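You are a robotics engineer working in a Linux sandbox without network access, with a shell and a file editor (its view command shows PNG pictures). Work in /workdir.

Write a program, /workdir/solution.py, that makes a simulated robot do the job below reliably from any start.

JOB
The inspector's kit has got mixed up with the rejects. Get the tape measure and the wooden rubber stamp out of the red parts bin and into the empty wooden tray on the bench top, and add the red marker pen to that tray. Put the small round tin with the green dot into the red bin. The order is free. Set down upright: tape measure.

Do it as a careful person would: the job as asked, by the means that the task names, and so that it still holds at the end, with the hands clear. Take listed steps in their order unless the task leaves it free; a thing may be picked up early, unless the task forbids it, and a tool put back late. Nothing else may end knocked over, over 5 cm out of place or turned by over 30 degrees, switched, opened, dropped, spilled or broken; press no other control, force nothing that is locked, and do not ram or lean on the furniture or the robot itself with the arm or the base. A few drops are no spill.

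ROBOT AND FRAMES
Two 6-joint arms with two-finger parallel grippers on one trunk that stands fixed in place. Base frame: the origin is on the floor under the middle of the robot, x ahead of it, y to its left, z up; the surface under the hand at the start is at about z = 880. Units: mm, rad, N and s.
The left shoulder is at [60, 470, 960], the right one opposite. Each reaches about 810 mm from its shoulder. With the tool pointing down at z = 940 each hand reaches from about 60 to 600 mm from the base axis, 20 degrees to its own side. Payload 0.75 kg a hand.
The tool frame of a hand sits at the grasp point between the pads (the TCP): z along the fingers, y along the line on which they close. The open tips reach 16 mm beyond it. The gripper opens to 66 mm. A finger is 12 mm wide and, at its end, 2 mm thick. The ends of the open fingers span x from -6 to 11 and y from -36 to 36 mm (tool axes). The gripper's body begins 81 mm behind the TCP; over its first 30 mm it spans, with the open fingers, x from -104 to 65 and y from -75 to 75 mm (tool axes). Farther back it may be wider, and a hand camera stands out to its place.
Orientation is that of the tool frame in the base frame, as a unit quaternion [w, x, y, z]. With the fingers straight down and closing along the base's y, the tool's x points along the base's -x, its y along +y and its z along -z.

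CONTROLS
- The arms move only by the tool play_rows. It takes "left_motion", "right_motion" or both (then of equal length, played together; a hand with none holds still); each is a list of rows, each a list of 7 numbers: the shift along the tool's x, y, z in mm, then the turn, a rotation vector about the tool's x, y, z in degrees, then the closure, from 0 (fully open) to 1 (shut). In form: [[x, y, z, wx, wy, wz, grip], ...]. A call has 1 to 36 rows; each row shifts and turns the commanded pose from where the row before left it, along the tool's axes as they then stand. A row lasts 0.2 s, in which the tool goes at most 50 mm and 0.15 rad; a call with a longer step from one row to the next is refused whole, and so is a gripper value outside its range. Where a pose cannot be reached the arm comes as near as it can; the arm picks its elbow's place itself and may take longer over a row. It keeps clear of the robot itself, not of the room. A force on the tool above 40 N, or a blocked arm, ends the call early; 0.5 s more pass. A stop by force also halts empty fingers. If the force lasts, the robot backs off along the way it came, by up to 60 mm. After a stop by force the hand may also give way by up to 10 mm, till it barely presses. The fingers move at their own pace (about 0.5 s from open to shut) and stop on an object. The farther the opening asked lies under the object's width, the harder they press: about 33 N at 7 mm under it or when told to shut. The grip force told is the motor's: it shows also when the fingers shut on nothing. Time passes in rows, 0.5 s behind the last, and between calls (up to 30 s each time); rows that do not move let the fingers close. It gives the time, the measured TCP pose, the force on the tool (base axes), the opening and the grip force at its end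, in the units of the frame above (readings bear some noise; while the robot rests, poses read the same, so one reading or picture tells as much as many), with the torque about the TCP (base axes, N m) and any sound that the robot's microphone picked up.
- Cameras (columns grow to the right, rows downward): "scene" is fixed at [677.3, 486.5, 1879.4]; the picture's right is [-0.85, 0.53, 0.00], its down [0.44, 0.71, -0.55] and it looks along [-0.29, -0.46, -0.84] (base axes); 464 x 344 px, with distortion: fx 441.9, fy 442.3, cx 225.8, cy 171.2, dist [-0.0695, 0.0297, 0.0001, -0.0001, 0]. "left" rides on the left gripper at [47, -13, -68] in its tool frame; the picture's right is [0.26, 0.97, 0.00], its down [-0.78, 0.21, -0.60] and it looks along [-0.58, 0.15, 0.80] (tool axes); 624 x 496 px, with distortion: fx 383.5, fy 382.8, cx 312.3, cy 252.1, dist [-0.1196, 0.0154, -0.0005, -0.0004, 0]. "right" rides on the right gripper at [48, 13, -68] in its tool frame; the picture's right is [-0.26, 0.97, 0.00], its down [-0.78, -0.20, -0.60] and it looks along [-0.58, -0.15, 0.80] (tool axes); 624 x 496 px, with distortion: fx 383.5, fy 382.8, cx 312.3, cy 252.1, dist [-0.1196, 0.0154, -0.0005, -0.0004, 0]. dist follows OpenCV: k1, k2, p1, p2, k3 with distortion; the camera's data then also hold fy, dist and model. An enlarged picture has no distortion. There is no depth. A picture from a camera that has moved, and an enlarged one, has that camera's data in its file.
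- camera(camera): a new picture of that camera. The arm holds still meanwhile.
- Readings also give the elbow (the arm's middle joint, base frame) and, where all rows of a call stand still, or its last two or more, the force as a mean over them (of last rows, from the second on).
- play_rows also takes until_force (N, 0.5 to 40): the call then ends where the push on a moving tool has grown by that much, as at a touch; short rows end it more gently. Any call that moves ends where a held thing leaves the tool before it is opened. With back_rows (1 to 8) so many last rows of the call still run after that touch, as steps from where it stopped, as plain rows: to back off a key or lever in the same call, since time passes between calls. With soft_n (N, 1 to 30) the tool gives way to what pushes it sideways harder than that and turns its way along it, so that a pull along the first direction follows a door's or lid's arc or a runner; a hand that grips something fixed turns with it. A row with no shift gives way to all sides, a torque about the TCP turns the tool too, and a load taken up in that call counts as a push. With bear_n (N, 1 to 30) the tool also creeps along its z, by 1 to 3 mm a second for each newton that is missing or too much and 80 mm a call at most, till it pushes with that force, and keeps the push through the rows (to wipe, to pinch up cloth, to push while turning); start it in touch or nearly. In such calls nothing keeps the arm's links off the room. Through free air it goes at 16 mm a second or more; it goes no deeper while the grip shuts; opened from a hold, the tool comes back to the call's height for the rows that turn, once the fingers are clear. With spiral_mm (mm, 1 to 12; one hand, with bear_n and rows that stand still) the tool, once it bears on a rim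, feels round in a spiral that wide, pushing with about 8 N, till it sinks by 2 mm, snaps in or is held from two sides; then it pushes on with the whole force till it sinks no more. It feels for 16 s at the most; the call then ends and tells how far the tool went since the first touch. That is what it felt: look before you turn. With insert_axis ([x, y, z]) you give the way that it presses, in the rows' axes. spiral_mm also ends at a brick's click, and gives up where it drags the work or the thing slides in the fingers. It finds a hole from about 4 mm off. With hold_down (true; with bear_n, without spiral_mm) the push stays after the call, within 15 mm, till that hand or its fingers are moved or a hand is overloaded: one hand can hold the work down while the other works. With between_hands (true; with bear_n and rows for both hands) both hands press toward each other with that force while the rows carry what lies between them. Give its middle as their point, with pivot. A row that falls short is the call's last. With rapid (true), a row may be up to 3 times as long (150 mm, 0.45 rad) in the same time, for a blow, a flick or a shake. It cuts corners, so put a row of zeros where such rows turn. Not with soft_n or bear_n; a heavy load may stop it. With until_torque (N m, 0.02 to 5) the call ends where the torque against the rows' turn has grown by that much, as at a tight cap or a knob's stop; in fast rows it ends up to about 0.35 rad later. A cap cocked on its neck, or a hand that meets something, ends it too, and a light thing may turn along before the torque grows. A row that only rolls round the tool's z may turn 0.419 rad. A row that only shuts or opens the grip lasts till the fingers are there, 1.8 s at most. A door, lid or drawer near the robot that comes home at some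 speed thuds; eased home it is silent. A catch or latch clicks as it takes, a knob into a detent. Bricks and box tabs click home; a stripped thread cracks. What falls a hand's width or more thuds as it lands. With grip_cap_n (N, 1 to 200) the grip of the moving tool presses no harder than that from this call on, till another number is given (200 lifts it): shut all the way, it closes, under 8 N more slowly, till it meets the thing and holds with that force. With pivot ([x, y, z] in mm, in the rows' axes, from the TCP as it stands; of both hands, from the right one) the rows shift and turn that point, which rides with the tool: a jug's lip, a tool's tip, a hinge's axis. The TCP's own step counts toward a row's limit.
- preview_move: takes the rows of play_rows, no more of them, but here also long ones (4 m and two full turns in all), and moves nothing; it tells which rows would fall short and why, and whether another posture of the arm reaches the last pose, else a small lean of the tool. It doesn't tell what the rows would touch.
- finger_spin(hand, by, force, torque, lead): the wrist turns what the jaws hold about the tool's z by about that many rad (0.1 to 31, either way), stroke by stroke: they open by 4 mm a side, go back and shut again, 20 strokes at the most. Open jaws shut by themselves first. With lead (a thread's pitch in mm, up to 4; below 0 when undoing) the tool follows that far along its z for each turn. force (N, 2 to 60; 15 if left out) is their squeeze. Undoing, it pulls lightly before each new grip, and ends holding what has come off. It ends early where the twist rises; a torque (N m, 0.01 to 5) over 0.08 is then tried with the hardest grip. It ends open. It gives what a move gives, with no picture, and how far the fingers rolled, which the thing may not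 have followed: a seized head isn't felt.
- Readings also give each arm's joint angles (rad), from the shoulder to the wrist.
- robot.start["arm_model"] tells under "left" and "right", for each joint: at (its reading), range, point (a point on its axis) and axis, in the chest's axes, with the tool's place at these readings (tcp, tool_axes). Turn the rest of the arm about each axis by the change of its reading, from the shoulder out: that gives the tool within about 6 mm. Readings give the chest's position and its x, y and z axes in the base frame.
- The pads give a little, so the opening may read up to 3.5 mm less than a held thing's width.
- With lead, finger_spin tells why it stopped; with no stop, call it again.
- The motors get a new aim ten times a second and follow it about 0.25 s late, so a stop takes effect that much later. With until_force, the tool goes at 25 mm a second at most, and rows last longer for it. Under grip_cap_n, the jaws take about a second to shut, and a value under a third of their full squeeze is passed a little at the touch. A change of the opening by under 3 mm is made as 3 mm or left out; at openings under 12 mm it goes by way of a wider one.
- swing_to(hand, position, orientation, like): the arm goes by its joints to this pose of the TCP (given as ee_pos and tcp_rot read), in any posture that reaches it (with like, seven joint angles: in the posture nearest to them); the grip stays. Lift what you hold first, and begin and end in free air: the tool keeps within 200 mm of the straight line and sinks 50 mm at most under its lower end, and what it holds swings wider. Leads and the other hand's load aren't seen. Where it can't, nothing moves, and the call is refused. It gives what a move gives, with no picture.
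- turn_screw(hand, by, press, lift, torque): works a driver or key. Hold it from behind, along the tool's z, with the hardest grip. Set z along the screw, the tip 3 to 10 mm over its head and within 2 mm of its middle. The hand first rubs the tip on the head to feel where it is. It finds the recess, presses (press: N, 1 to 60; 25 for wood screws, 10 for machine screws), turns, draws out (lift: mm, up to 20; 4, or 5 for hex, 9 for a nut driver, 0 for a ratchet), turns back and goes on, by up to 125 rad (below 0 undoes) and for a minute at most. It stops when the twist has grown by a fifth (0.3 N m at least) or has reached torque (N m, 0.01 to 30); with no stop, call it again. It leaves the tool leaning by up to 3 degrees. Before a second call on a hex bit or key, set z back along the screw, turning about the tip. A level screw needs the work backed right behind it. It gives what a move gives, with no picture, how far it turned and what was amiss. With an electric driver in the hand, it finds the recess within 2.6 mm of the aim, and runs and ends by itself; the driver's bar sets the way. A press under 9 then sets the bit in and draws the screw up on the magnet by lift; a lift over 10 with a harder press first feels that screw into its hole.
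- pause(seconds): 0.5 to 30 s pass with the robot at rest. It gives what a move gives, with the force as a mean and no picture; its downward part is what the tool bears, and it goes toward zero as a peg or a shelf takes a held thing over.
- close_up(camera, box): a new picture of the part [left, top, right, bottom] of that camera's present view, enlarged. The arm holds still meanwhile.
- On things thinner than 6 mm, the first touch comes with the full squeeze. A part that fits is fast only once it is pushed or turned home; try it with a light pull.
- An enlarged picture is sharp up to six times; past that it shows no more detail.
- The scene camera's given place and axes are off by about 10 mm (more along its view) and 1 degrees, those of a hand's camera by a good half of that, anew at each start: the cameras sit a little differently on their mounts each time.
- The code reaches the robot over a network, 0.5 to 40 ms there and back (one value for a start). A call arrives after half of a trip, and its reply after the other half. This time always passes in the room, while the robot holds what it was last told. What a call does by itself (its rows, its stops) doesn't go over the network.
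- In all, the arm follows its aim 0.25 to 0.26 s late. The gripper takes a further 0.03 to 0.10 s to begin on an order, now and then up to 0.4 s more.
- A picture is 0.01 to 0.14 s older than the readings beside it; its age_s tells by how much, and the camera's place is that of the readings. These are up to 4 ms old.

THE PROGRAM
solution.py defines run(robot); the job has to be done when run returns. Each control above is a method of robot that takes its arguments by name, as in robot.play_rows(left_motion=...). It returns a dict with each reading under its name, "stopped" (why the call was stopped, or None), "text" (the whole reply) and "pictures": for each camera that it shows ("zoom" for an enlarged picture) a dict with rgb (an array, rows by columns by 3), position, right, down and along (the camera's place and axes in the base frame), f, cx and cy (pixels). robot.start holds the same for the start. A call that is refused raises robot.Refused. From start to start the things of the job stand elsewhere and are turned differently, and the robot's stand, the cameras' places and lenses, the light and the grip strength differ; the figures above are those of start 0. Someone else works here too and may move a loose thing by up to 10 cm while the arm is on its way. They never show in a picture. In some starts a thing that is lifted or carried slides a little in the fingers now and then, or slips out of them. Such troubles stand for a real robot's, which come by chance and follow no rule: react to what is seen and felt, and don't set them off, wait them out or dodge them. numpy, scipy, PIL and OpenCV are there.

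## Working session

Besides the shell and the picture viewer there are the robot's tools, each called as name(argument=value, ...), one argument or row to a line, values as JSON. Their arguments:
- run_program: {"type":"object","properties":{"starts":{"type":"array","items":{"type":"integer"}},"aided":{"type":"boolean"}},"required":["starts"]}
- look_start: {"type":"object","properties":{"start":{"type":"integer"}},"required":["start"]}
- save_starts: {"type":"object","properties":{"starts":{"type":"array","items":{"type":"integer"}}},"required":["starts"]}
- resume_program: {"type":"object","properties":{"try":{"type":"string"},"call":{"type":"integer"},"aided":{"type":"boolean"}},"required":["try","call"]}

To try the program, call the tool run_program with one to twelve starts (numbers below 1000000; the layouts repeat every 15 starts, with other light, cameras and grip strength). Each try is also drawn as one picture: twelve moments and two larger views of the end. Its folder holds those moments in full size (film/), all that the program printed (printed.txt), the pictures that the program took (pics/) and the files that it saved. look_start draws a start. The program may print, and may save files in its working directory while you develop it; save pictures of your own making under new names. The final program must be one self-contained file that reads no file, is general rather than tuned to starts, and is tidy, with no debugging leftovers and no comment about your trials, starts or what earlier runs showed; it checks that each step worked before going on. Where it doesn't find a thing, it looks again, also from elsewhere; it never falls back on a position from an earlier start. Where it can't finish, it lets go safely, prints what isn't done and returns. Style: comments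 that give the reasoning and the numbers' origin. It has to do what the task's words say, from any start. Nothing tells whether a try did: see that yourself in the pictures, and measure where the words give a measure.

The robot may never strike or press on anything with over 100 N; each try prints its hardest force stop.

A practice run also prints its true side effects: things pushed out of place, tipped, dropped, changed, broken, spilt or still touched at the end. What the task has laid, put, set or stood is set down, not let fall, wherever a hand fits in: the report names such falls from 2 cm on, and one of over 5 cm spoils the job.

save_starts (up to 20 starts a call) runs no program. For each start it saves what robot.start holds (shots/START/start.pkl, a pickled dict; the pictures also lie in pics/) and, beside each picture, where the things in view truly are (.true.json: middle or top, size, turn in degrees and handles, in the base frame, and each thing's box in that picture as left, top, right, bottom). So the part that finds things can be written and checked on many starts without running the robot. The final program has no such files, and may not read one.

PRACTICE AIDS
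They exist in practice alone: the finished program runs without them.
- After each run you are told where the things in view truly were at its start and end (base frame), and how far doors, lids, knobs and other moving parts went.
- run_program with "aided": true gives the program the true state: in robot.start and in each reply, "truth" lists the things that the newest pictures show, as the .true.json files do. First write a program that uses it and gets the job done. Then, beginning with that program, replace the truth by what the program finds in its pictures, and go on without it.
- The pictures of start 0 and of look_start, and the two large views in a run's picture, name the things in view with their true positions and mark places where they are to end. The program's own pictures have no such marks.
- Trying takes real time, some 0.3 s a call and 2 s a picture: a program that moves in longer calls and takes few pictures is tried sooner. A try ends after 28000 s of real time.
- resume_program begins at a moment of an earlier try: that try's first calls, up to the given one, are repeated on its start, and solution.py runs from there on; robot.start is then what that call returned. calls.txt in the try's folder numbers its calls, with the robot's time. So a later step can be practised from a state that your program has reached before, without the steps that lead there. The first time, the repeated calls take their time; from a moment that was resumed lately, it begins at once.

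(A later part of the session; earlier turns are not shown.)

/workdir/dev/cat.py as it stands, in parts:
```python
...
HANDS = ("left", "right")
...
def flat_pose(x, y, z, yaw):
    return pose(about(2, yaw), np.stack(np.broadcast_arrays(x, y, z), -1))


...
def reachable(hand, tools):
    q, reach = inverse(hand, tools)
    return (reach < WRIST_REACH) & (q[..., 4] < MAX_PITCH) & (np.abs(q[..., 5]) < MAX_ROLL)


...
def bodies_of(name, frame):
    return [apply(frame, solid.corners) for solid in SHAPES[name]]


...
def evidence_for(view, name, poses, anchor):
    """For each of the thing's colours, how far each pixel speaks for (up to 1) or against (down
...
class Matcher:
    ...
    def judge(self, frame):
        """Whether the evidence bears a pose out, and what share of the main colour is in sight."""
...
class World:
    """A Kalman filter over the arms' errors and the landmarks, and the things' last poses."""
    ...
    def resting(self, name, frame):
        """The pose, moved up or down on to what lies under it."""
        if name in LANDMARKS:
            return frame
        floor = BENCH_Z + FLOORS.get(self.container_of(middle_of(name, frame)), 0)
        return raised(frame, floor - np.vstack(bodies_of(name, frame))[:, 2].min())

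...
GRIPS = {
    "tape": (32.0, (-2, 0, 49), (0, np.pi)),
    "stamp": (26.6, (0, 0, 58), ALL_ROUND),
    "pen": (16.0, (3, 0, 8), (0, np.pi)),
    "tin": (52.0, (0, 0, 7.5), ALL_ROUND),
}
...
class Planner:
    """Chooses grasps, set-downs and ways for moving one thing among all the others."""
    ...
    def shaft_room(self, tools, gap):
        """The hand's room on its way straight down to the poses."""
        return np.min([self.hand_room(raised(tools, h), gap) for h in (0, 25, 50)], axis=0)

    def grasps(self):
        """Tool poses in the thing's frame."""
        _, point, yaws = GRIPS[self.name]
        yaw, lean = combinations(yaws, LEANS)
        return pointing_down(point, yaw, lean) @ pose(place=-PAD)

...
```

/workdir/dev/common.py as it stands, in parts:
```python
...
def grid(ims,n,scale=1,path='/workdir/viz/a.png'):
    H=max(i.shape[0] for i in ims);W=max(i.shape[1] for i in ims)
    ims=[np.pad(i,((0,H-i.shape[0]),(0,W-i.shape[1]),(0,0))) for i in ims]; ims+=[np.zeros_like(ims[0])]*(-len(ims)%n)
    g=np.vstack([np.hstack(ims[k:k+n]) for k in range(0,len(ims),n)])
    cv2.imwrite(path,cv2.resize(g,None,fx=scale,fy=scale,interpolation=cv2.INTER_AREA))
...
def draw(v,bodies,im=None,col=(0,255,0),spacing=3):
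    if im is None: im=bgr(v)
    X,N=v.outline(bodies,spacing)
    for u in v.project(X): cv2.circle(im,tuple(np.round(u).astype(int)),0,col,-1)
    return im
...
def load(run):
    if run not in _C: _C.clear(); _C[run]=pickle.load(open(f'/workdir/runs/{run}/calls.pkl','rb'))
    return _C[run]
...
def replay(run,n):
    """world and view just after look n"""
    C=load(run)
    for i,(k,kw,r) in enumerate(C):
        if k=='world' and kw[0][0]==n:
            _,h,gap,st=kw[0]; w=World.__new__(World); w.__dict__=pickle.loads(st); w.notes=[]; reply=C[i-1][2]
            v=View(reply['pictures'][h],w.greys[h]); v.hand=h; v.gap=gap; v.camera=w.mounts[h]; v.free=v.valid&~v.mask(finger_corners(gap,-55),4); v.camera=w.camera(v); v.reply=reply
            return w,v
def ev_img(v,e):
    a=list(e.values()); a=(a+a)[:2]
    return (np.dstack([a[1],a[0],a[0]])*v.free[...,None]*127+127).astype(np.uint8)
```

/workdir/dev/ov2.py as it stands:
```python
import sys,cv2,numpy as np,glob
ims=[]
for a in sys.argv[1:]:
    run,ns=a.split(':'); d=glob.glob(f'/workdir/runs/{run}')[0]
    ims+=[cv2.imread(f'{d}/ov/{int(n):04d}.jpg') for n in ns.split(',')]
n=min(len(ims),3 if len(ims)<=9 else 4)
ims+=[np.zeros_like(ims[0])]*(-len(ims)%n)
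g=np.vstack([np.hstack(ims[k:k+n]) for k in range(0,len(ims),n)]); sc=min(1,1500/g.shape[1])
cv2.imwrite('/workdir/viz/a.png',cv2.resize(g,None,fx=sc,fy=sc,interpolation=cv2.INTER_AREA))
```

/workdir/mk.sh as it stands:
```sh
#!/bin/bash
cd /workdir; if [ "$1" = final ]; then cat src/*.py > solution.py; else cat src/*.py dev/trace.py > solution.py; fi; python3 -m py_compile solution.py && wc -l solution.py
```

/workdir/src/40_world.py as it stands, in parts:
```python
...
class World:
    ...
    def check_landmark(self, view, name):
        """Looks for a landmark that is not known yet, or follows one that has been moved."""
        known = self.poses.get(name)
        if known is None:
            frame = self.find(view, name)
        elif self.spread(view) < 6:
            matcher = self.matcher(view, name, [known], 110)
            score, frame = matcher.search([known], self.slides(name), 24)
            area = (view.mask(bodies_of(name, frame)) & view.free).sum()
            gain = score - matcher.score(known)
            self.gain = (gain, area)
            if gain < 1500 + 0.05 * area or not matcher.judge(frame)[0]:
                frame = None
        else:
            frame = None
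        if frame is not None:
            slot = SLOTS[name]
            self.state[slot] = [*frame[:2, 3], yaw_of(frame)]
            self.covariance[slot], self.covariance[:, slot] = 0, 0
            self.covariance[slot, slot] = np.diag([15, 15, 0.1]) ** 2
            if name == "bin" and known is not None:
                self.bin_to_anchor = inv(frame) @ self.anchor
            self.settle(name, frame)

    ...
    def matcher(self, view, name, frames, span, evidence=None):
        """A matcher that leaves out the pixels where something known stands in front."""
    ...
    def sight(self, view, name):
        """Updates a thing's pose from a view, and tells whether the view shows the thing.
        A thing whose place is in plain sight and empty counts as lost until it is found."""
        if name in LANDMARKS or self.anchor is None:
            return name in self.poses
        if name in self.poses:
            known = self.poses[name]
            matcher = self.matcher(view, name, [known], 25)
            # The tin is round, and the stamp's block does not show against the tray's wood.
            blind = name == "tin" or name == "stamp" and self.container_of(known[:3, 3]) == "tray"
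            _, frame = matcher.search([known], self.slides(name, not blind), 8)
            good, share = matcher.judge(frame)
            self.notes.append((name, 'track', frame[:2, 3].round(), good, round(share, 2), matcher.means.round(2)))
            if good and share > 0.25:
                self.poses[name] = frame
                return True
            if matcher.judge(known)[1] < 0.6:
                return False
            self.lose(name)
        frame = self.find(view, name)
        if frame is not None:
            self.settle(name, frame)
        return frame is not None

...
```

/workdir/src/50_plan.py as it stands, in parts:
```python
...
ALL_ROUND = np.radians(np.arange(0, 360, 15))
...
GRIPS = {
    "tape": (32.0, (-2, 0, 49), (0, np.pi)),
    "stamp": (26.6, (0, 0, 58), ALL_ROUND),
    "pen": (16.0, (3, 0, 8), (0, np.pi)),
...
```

View /workdir/viz/a.png

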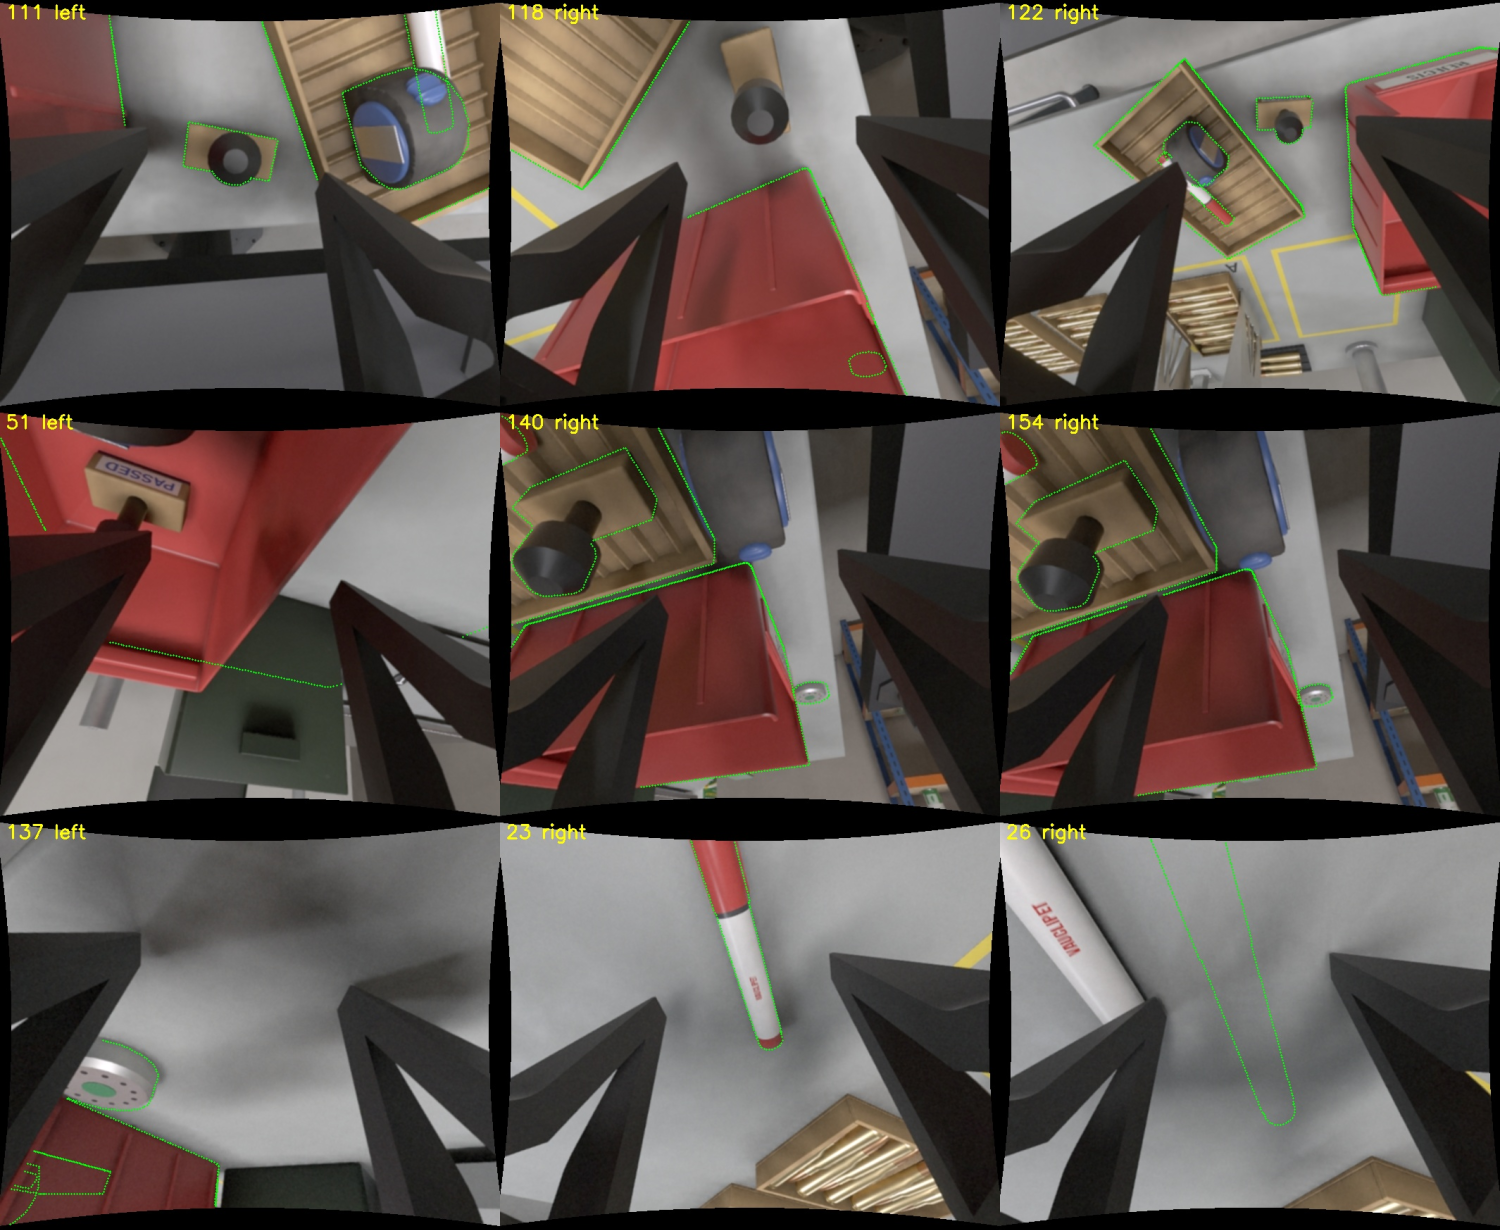

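```bash
cd /workdir; sed -n 1,200p runs/012_start15/trace.txt | grep -v "held-model" | awk -F'[][]' '$2>=40 && $2<=72' | cut -c1-170; python3 -c "
import json,glob
f=sorted(glob.glob('shots/*/pics/*scene.true.json'))[0]
for t in json.load(open(f))['things']: print(t)
" | cut -c1-300
```

```text
[40] touch right err [ 0.7  0.7 -3.1] 0.3deg
[41] look right [ 459.9 -124.   905. ] yaw1 lean5 side0 gap 15.7 n=45 med=0.08 bin [346.9 135.1] 1 tray [ 453.  -100.2] 1
[42]    TRUTH pen [450.0, -124.0, 898.0] 1.0 0 889.0
[42] opening right 32.0 -> 31.7 0.0
[43] move right [ 458.8 -123.9  966.9] yaw1 lean5 side0 err [-0.4 -1.  -1.9] 0.4deg calls 1 gap 31.7 F [-3. -2. -9.]
[44] opening right 66.0 -> 65.6 0.0
[45] look right [ 458.8 -124.8  966.1] yaw1 lean5 side-0 gap 65.6 n=124 med=0.35 bin [347.  134.7] 2 tray [453.5 -99.8] 1
[45]    sight pen [ 453.1 -124.2  897.9] 0 tilt 0 0.56 [-0.   0.9  0.9]
[45] === PICK stamp left cost 7 spot [393.  -68.7 889. ]
[46] move right [ 458.8 -124.8 1150. ] yaw2 lean17 side10 err [-1.1 -1.4  1.5] 0.5deg calls 1 gap 65.6 F [-20. -19. -19.]
[48] move right [ 320. -450. 1150.] yaw75 lean0 side0 err [ 0.1 -1.  -0.7] 0.4deg calls 1 gap 65.6 F [ -1.  -2. -10.]
[50] move left [ 393.9  134.2 1008.7] yaw5 lean25 side0 err [-2.2  0.6 -0. ] 0.2deg calls 1 gap 65.9 F [ 1. -4.  7.]
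[51] look left [ 391.6  134.9 1008.5] yaw5 lean25 side-0 gap 65.9 n=1 med=2.88 bin [347.8 134.9] 1 tray [453.5 -99.8] 1
[51]    missing stamp
[51] SETBACK pick the rubber stamp is not where it was
[52] move left [ 391.6  134.9 1135. ] yaw5 lean25 side-0 err [ 0.3 -0.9 -1.6] 0.4deg calls 1 gap 65.9 F [-11.  19. -14.]
[54] move left [ 315.7  154.4 1135. ] yaw0 lean0 side0 err [-0.   1.3  0.9] 0.4deg calls 1 gap 65.9 F [-10.  14. -12.]
[55] look left [ 315.7  155.6 1135.9] yaw0 lean-0 side0 gap 65.9 n=0 med=0.00 bin [347.8 134.9] 1 tray [453.5 -99.8] 1
[55]    missing stamp
[55]    missing tape
[55]    sight tin [295.6 278.  887. ] -3 tilt 0 1.0 [ 0.   0.9 -0. ]
[56] move left [ 315.7  155.6 1150. ] yaw0 lean-0 side0 err [-0.4  0.9  1.1] 0.2deg calls 1 gap 65.9 F [ -9.  12. -12.]
[58] move left [ 320.  430. 1150.] yaw-75 lean0 side0 err [-0.1  0.3  0. ] 0.2deg calls 1 gap 65.9 F [ 0. -1. -9.]
[59] look left [ 319.8  430.4 1150.1] yaw-75 lean0 side-0 gap 65.9 n=158 med=0.32 bin [422.   70.5] 1 tray [453.4 -99.8] 1
[59]    missing stamp
[59]    missing tape
[59]    sight tin [297.1 275.  887. ] -3 tilt 0 1.0 [ 0.   0.8 -0. ]
[61] move right [ 320. -450. 1150.] yaw75 lean0 side0 err [-0.   0.  -1.9] 0.4deg calls 1 gap 65.6 F [1. 1. 9.]
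[62] look right [ 320.4 -450.  1148.4] yaw75 lean-0 side0 gap 65.6 n=218 med=0.52 bin [422.1  70.6] 1 tray [ 454.1 -100.2] 1
[62]    sight pen [ 454.8 -125.3  897.9] 1 tilt 0 1.0 [-0.   0.9  0.9]
[62]    missing stamp
[62]    missing tape
[62]    sight tin [299.1 272.5 887. ] -3 tilt 0 0.98 [0.  0.8 0.1]
[64] move left [ 342.1   90.6 1135. ] yaw-0 lean2 side-3 err [-0.3 -1.1  0.9] 0.3deg calls 1 gap 65.9 F [-17.  23. -20.]
[65] look left [ 342.3   89.8 1135.6] yaw0 lean2 side-3 gap 65.9 n=142 med=0.24 bin [422.1  70. ] 1 tray [ 454.2 -100.2] 1
[65]    sight pen [ 455.3 -124.8  897.9] 1 tilt 0 0.26 [-0.   0.9  1. ]
[65]    sight stamp [469.4  70.4 923. ] 96 tilt 0 0.32 [-0.  -0.6 -0.1]
[65]    sight tape [382.8  69.6 917.5] -87 tilt 0 1.0 [-0.   0.7  0.2]
[65]    sight tin [295.6 276.5 887. ] -3 tilt 0 1.0 [ 0.   0.9 -0. ]
[65] === PICK stamp left cost 10 spot [379.  -85.4 889. ]
[67] move left [ 461.1   69.5 1005.3] yaw-174 lean-25 side0 err [1.2 2.6 0.3] 0.6deg calls 1 gap 65.9 F [ 4. -5.  7.]
[68] look left [ 462.    72.1 1005.5] yaw-174 lean-25 side0 gap 65.9 n=4 med=0.11 bin [422.2  69.8] 1 tray [ 454.3 -100.4] 1
[68]    sight stamp [467.5  70.3 923. ] 93 tilt 0 1.0 [-0.1  1.   0.6]
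[69] move left [459.2  69.8 964.3] yaw-177 lean-25 side0 err [0.8 0.5 0.8] 0.3deg calls 1 gap 65.9 F [ 16. -22.   3.]
[72] move left [459.2  69.8 950.3] yaw-177 lean-25 side0 err [ 0.5  0.6 -1.3] 0.8deg calls 3 gap 65.9 F [-15.  20.  -5.]
{'name': 'tape measure', 'centre': [380.0, 70.0, 917.0], 'size': [72.0, 32.0, 67.0], 'yaw': -90.0, 'tilt': 1, 'foot_top_z': [884.0, 951.0], 'box': [222, 200, 246, 232]}
{'name': 'wooden tray', 'top': [449.0, -99.0, 884.0], 'size': [136.0, 236.0], 'yaw': 91.0}
{'name': 'rubber stamp', 'centre': [465.0, 70.0, 923.0], 'size': [62.0, 30.0, 78.0], 'yaw': -90.0, 'tilt': 0, 'foot_top_z': [884.0, 962.0], 'box': [193, 219, 216, 248]}
{'name': 'marker pen', 'centre': [453.0, -427.0, 889.0], 'size': [135.0, 20.0, 18.0], 'yaw': 83.0, 'tilt': 0, 'foot_top_z': [880.0, 898.0], 'box': [117, 89, 135, 123]}
{'name': 'green-dot desiccant tin', 'centre': [296.0, 277.0, 887.0], 'size': [52.0, 52.0, 14.0], 'yaw': -125.0, 'tilt': 0, 'foot_top_z': [880.0, 894.0], 'box': [298, 260, 321, 282]}
{'name': 'reject bin', 'top': [420.0, 70.0, 884.0], 'size': [136.0, 221.0], 'yaw': -90.0}
{'name': 'empty wooden tray', 'centre': [449.0, -99.0, 893.0], 'size': [146.0, 250.0, 27.0], 'yaw': 91.0, 'tilt': 0, 'foot_top_z': [880.0, 907.0], 'box': [123, 142, 226, 229]}
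{'name': 'bench scale tare button', 'centre': [562.0, 370.0, 944.0], 'handles': [[561.0, 370.0, 946.0]], 'moves': 'slides', 'axis': [0.51, 0.0, -0.86], 'now': -0.0, 'shut_open': [0.0, 2.0]}
{'name': 'reject bin', 'centre': [420.0, 70.0, 942.0], 'size': [150.0, 235.0, 125.0], 'yaw': -90.0, 'tilt': 0, 'foot_top_z': [880.0, 1005.0], 'handles': [[306.0, 70.0, 945.0]], 'box': [160, 162, 280, 272]}
{'name': 'metal frame', 'centre': [700.0, -300.0, 1045.0], 'size': [164.0, 132.0, 330.0], 'yaw': -90.0, 'tilt': 0, 'foot_top_z': [880.0, 1210.0], 'box': [-11, 58, 98, 207]}
{'name': 'brass cartridge', 'centre': [592.0, -300.0, 897.0], 'size': [20.0, 20.0, 136.0], 'yaw': 3.0, 'tilt': 91, 'foot_top_z': [884.0, 910.0], 'box': [85, 134, 108, 169]}
{'name': 'brass cartridge', 'centre': [614.0, -300.0, 897.0], 'size': [20.0, 20.0, 136.0], 'yaw': 3.0, 'tilt': 91, 'foot_top_z': [884.0, 910.0], 'box': [81, 140, 102, 173]}
{'name': 'left bench drawer', 'centre': [399.0, 450.0, 752.0], 'handles': [[237.0, 450.0, 782.0]], 'moves': 'slides', 'axis': [-1.0, 0.0, 0.0], 'now': 0.0, 'shut_open': [0.0, 360.0]}
```

```bash
cd /workdir; sed -n 1,40p runs/012_start15/trace.txt | grep -v "held-model" | awk -F'[][]' '$2<=24' | cut -c1-170; ls runs/012_start15/ov | head -8 | tr '\n' ' '; python3 dev/ov2.py 012_start15:$(ls runs/012_start15/ov | head -4 | sed 's/.jpg//' | tr '\n' ',' )55,59
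```

```text
[1]    TRUTH tape [380.0, 70.0, 917.0] -90.0 1 884.0
[1]    TRUTH stamp [465.0, 70.0, 923.0] -90.0 0 884.0
[1]    TRUTH pen [453.0, -427.0, 889.0] 83.0 0 880.0
[1]    TRUTH tin [296.0, 277.0, 887.0] -125.0 0 880.0
[2] move right [ 320. -450. 1150.] yaw75 lean0 side0 err [-1.3  0.2 -1. ] 0.2deg calls 1 gap 65.9 F [12.  0. 10.]
[4]    TRUTH bin [420.0, 70.0, 942.0] -90.0 0 880.0
[4] move left [ 320.  430. 1150.] yaw-75 lean0 side0 err [ 2.1 -0.3  1.1] 0.3deg calls 1 gap 65.9 F [13. -2. 11.]
[5] look left [ 319.9  422.7 1156.8] yaw-75 lean3 side-0 gap 65.9 n=146 med=0.34 bin [438.4  77.1] 4
[5]    sight pen [ 499.7 -406.1  889. ] 86 tilt 0 1.0 [-0.   0.7  0.2]
[5]    missing stamp
[5]    missing tape
[5]    sight tin [302.1 274.5 887. ] -3 tilt 0 1.0 [ 0.   0.8 -0. ]
[7] move right [ 320. -450. 1150.] yaw75 lean0 side0 err [0.7 0.5 0.4] 0.2deg calls 1 gap 65.9 F [-10.  -2. -13.]
[8] look right [ 324.5 -454.9 1150.3] yaw72 lean-0 side-1 gap 65.9 n=224 med=0.37 bin [421.9  78.9] 2 tray [ 453.3 -100.6] 1
[8]    sight pen [ 456.2 -430.6  889. ] 83 tilt 0 0.78 [ 0.  -0.6  0.2]
[8]    missing stamp
[8]    missing tape
[9]    TRUTH tray [449.0, -99.0, 893.0] 91.0 0 880.0
[10] move left [ 341.9   98.9 1135. ] yaw-0 lean1 side-1 err [-0.6 -0.9  1.2] 0.5deg calls 1 gap 65.9 F [-16.  22. -17.]
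[11] look left [ 348.8   95.7 1127.4] yaw-1 lean0 side-2 gap 65.9 n=125 med=0.18 bin [422.3  75.4] 1 tray [ 452.2 -104. ] -0
[11]    sight stamp [469.7  76.4 923. ] 93 tilt 0 0.38 [-0.  -0.8 -0.3]
[11]    sight tape [382.9  75.5 917.5] -86 tilt 0 0.03 [-0.1  0.8  0. ]
[11]    sight tin [295.1 284.  887. ] -3 tilt 0 1.0 [ 0.  1. -0.]
[12] move left [ 348.8   95.7 1150. ] yaw-1 lean3 side-6 err [ 0.6 -1.9 -1.3] 0.2deg calls 1 gap 65.9 F [ 13. -17.  11.]
[14] move left [ 320.  430. 1150.] yaw-75 lean0 side0 err [-0.2  1.6 -1.9] 0.3deg calls 1 gap 65.9 F [-10.   1. -12.]
[16] move right [ 372.2 -124.  1135. ] yaw0 lean1 side1 err [0.7 1.5 2.8] 0.5deg calls 1 gap 65.9 F [-12. -14. -11.]
[17] look right [ 371.3 -114.3 1136.9] yaw0 lean2 side1 gap 65.9 n=164 med=0.19 bin [421.7  70.2] 1 tray [ 453.5 -100.3] 1
[17]    sight pen [ 456.7 -430.6  889. ] 83 tilt 0 0.92 [-0.   0.9  0.2]
[17]    sight stamp [469.7  69.  923. ] 79 tilt 0 1.0 [-0.   0.8  0.6]
[17]    sight tape [382.7  68.5 917.5] -89 tilt 0 0.65 [-0.1  0.9  1. ]
[18] opening left 66.0 -> 65.9 0.0
[19] opening right 66.0 -> 65.9 0.1
[19] === PICK pen right cost 1 spot [ 453.8 -124.3  889. ]
[21] move right [ 457.4 -424.6  954.3] yaw83 lean5 side0 err [-1.   0.6  2. ] 0.5deg calls 1 gap 65.9 F [ 4. -0.  7.]
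[22] look right [ 456.7 -424.5  956.2] yaw83 lean5 side-0 gap 65.9 n=126 med=0.18 bin [346.9 134.7] 2 tray [453.5 -99.9] 1
[22]    sight pen [ 456.4 -429.6  889. ] 83 tilt 0 0.55 [-0.   0.9  0.2]
[23] move right [ 457.2 -423.6  913.3] yaw83 lean5 side0 err [-1.   0.2  0. ] 0.6deg calls 1 gap 65.9 F [4. 0. 6.]
0005.jpg 0008.jpg 0011.jpg 0017.jpg 0022.jpg 0026.jpg 0029.jpg 0034.jpg 
```

View /workdir/viz/a.png

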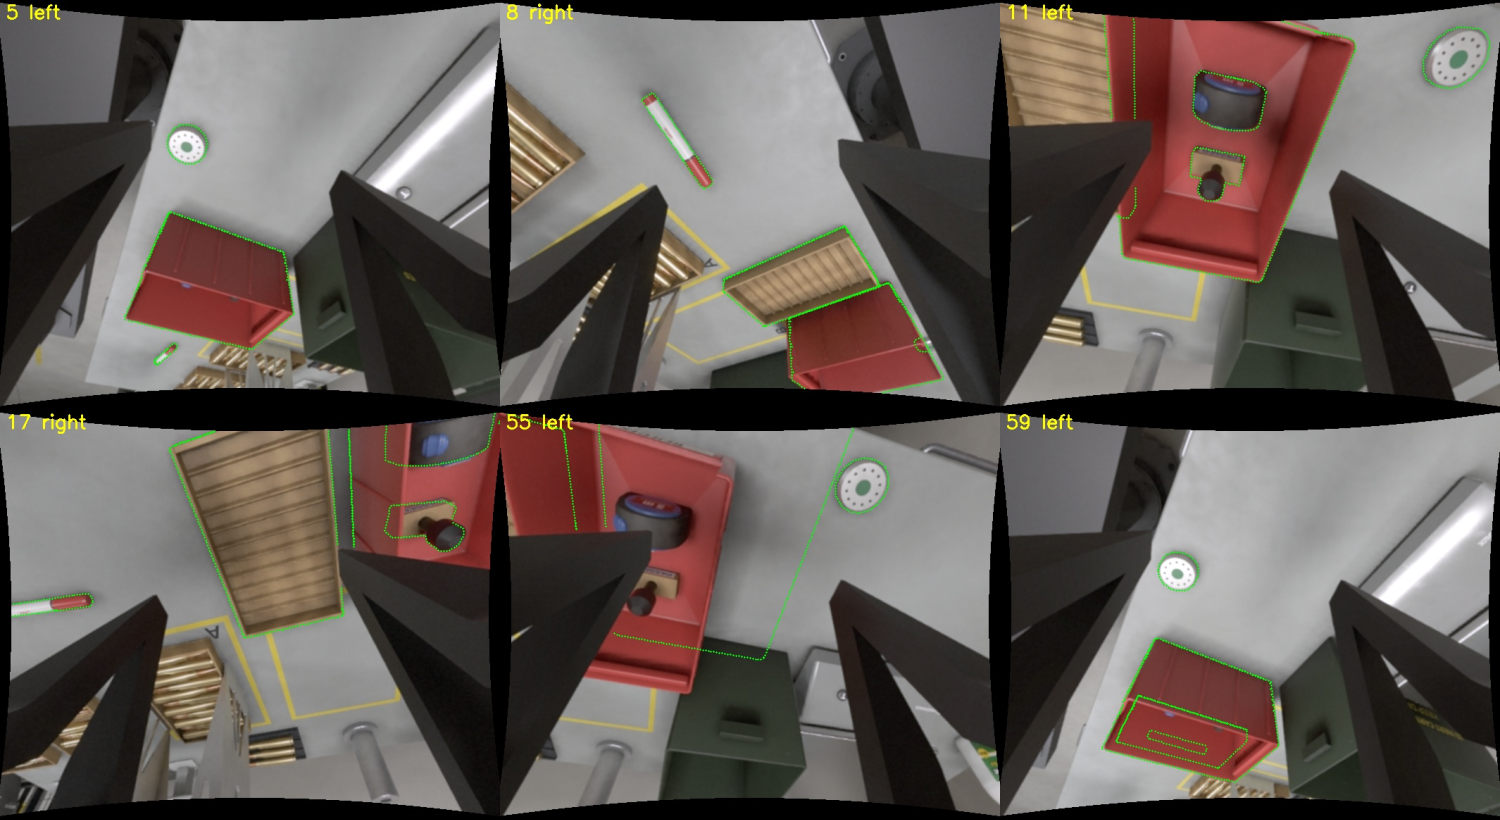

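```bash
cd /workdir; cat > dev/t14.py <<'E'
import sys; sys.path.insert(0,'dev')
from common import *
w0,v0=replay('012_start15',17)
w,v=replay('012_start15',22)
im=draw(v,bodies_of('bin',w0.poses['bin']),col=(255,255,0)); im=draw(v,bodies_of('bin',w.poses['bin']),im)
e=evidence_for(v,'bin',w0.poses,w0.anchor)
grid([im,ev_img(v,e)],2,1)
print(w.gain)
E
python3 dev/t14.py
```

```text
(np.float64(3109.4844635240806), np.int64(3361))
```

View /workdir/viz/a.png

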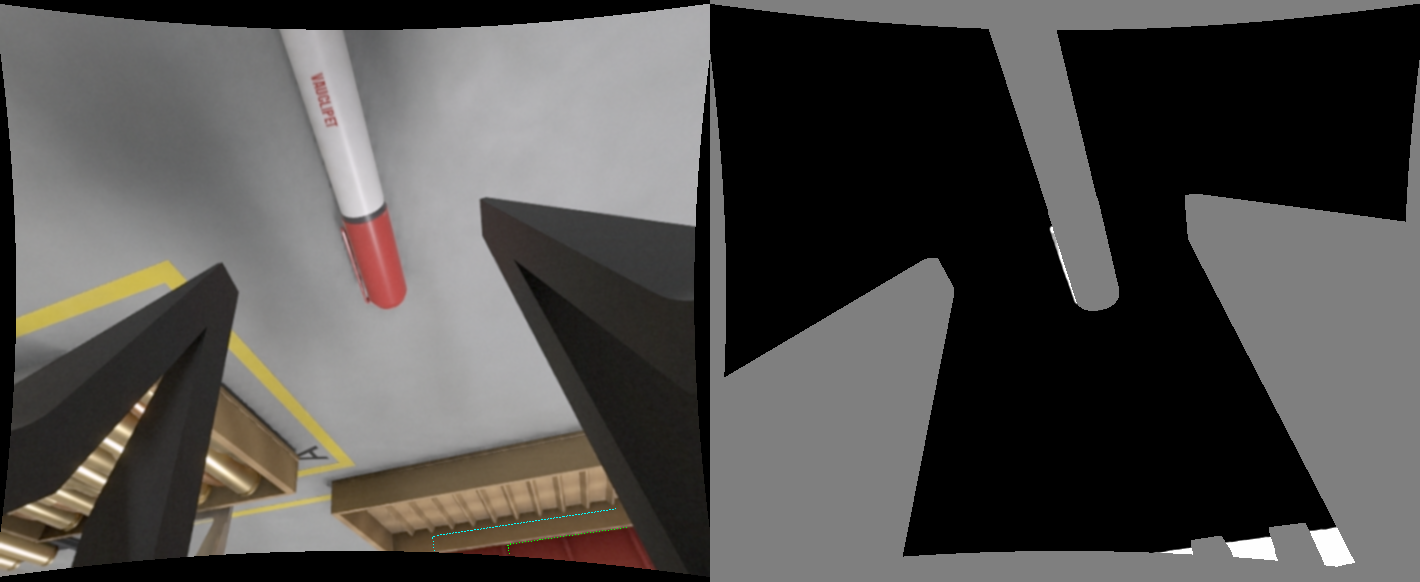

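```bash
cd /workdir; cat dev/t8.py; cat > dev/t15.py <<'E'
import sys; sys.path.insert(0,'dev')
from common import *
import cat, json
def world_of(s):
    th=json.load(open(glob.glob(f'shots/{s}/pics/*scene.true.json')[0]))['things']
    w=World.__new__(World); w.poses={}; w.lost={}; w.bin_to_anchor=np.eye(4)
    for n,key,dy in [('bin','reject bin',90),('tray','empty wooden',90),('tape','tape',0),('stamp','stamp',0),('pen','marker',0),('tin','desicc',0)]:
        t=[t for t in th if key in t['name'] and 'centre' in t][0]
        f=flat_pose(*t['centre'][:2],880.,np.radians(t['yaw']+dy)); w.poses[n]=w.resting(n,f)
    return w
if __name__=='__main__':
  for s in (0,1,2,7):
    w=world_of(s)
    for name,zs in (('tape',(49,42,35,28,21)),('stamp',(58,52,46,40))):
        out=[]
        for z in zs:
            g=GRIPS[name]; GRIPS[name]=(g[0],(g[1][0],0,z),g[2]); P=Planner(w,name); tools=w.poses[name]@P.grasps()
            room=P.shaft_room(tools,66.); 
            out.append((z,*[round(float(np.where(reachable(h,tools),room,-9).max()),1) for h in HANDS]))
        print(s,name,out)
E
python3 dev/t15.py
```

```text
from common import *
import json
np.set_printoptions(suppress=True,linewidth=200,precision=1)
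TN={'tape':'tape','stamp':'stamp','pen':'marker','tin':'desiccant','bin':'reject bin','tray':'empty wooden'}
def layout(s):
    T={}
    for f in glob.glob(f'/workdir/shots/{s}/pics/*.true.json'):
        j=json.load(open(f)); j=j if isinstance(j,list) else j.get('things',j)
        for n,k in TN.items():
            t=tr({'truth':j},k)
            if t: T[n]=(*t['centre'][:2],t['yaw'])
    T['bin']=(T['tape'][0]+40,T['tape'][1],-90); T['stamp']=(T['tape'][0]+85,T['tape'][1],-90)
    T.setdefault('tray',(420,-130,-90))
    w=World(pickle.load(open(f'/workdir/shots/{s}/start.pkl','rb')))
    for n in ('bin','tray'): w.poses[n]=flat_pose(*T[n][:2],880,np.radians(T[n][2]+90))
    for n in LABELS: w.poses[n]=w.resting(n,flat_pose(*T[n][:2],880,np.radians(T[n][2])))
    return w
if __name__=='__main__':
  for s in map(int,sys.argv[1:]):
    w=layout(s); t0=time.time(); out=[]
    for stage in STAGES:
        for k in range(5):
            todo=[n for n in stage if w.container_of(w.poses[n][:3,3])!=GOALS[n]]
            if not todo: break
            m=next_move(w,todo)
            if m is None: out.append(f'NO PLAN {todo}'); break
            n,h=m.name,m.hand; p=Planner(w,n); a,b=w.poses[n]@m.grasp,m.spot@m.grasp
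            via='' if w.container_of(m.spot[:3,3]) else f' BENCH{m.spot[:2,3].round()}{np.degrees(yaw_of(m.spot)):.0f}'
            out.append(f"{n} {h[0]}{via} c{m.cost:.0f} lean{-np.degrees(np.arcsin(a[2,0])):.0f} room{p.shaft_room(a[None],66)[0]:.0f}/{p.hand_room(b[None],release_gap(n))[0]:.0f} r{inverse(h,a)[1]:.0f}/{inverse(h,b)[1]:.0f}")
            w.poses[n]=m.spot
    print(s,' | '.join(out[1:]),f'{time.time()-t0:.0f}s',flush=True)
0 tape [(49, 17.6, 7.5), (42, 16.1, 0.0), (35, 15.0, -0.4), (28, 12.0, -0.5), (21, 10.0, -0.7)]
0 stamp [(58, 14.7, -0.8), (52, 14.5, -0.9), (46, 14.4, -1.1), (40, 10.0, -1.1)]
1 tape [(49, 17.6, -1.2), (42, 16.1, -1.3), (35, 15.0, -1.5), (28, 12.0, -1.4), (21, 10.0, -1.3)]
1 stamp [(58, 14.7, -9.0), (52, 14.5, -9.0), (46, 14.4, -9.0), (40, 10.0, -9.0)]
2 tape [(49, 17.6, -0.6), (42, 16.1, -1.0), (35, 15.0, -1.3), (28, 12.0, -1.3), (21, 10.0, -1.2)]
2 stamp [(58, 14.7, -1.2), (52, 14.5, -1.3), (46, 14.4, -1.4), (40, 10.0, -1.4)]
7 tape [(49, 17.6, -9.0), (42, 16.1, -9.0), (35, 15.0, -9.0), (28, 12.0, -1.4), (21, 10.0, -1.3)]
7 stamp [(58, 14.7, -9.0), (52, 14.5, -9.0), (46, 14.4, -9.0), (40, 10.0, -9.0)]
```

```bash
cd /workdir; python3 - <<'E'
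import re
p='src/50_plan.py'; s=open(p).read()
s=s.replace('(-2, 0, 49), (0, np.pi)','(-2, 0, 32), (0, np.pi)').replace('(0, 0, 58), ALL_ROUND','(0, 0, 46), ALL_ROUND'); open(p,'w').write(s)
p='src/40_world.py'; s=open(p).read()
s=s.replace("if gain < 1500 + 0.05 * area or not matcher.judge(frame)[0]:","good, share = matcher.judge(frame)\n            if gain < 1500 + 0.05 * area or not good or share < 0.5:"); open(p,'w').write(s)
E
./mk.sh
```

```text
1511 solution.py
```

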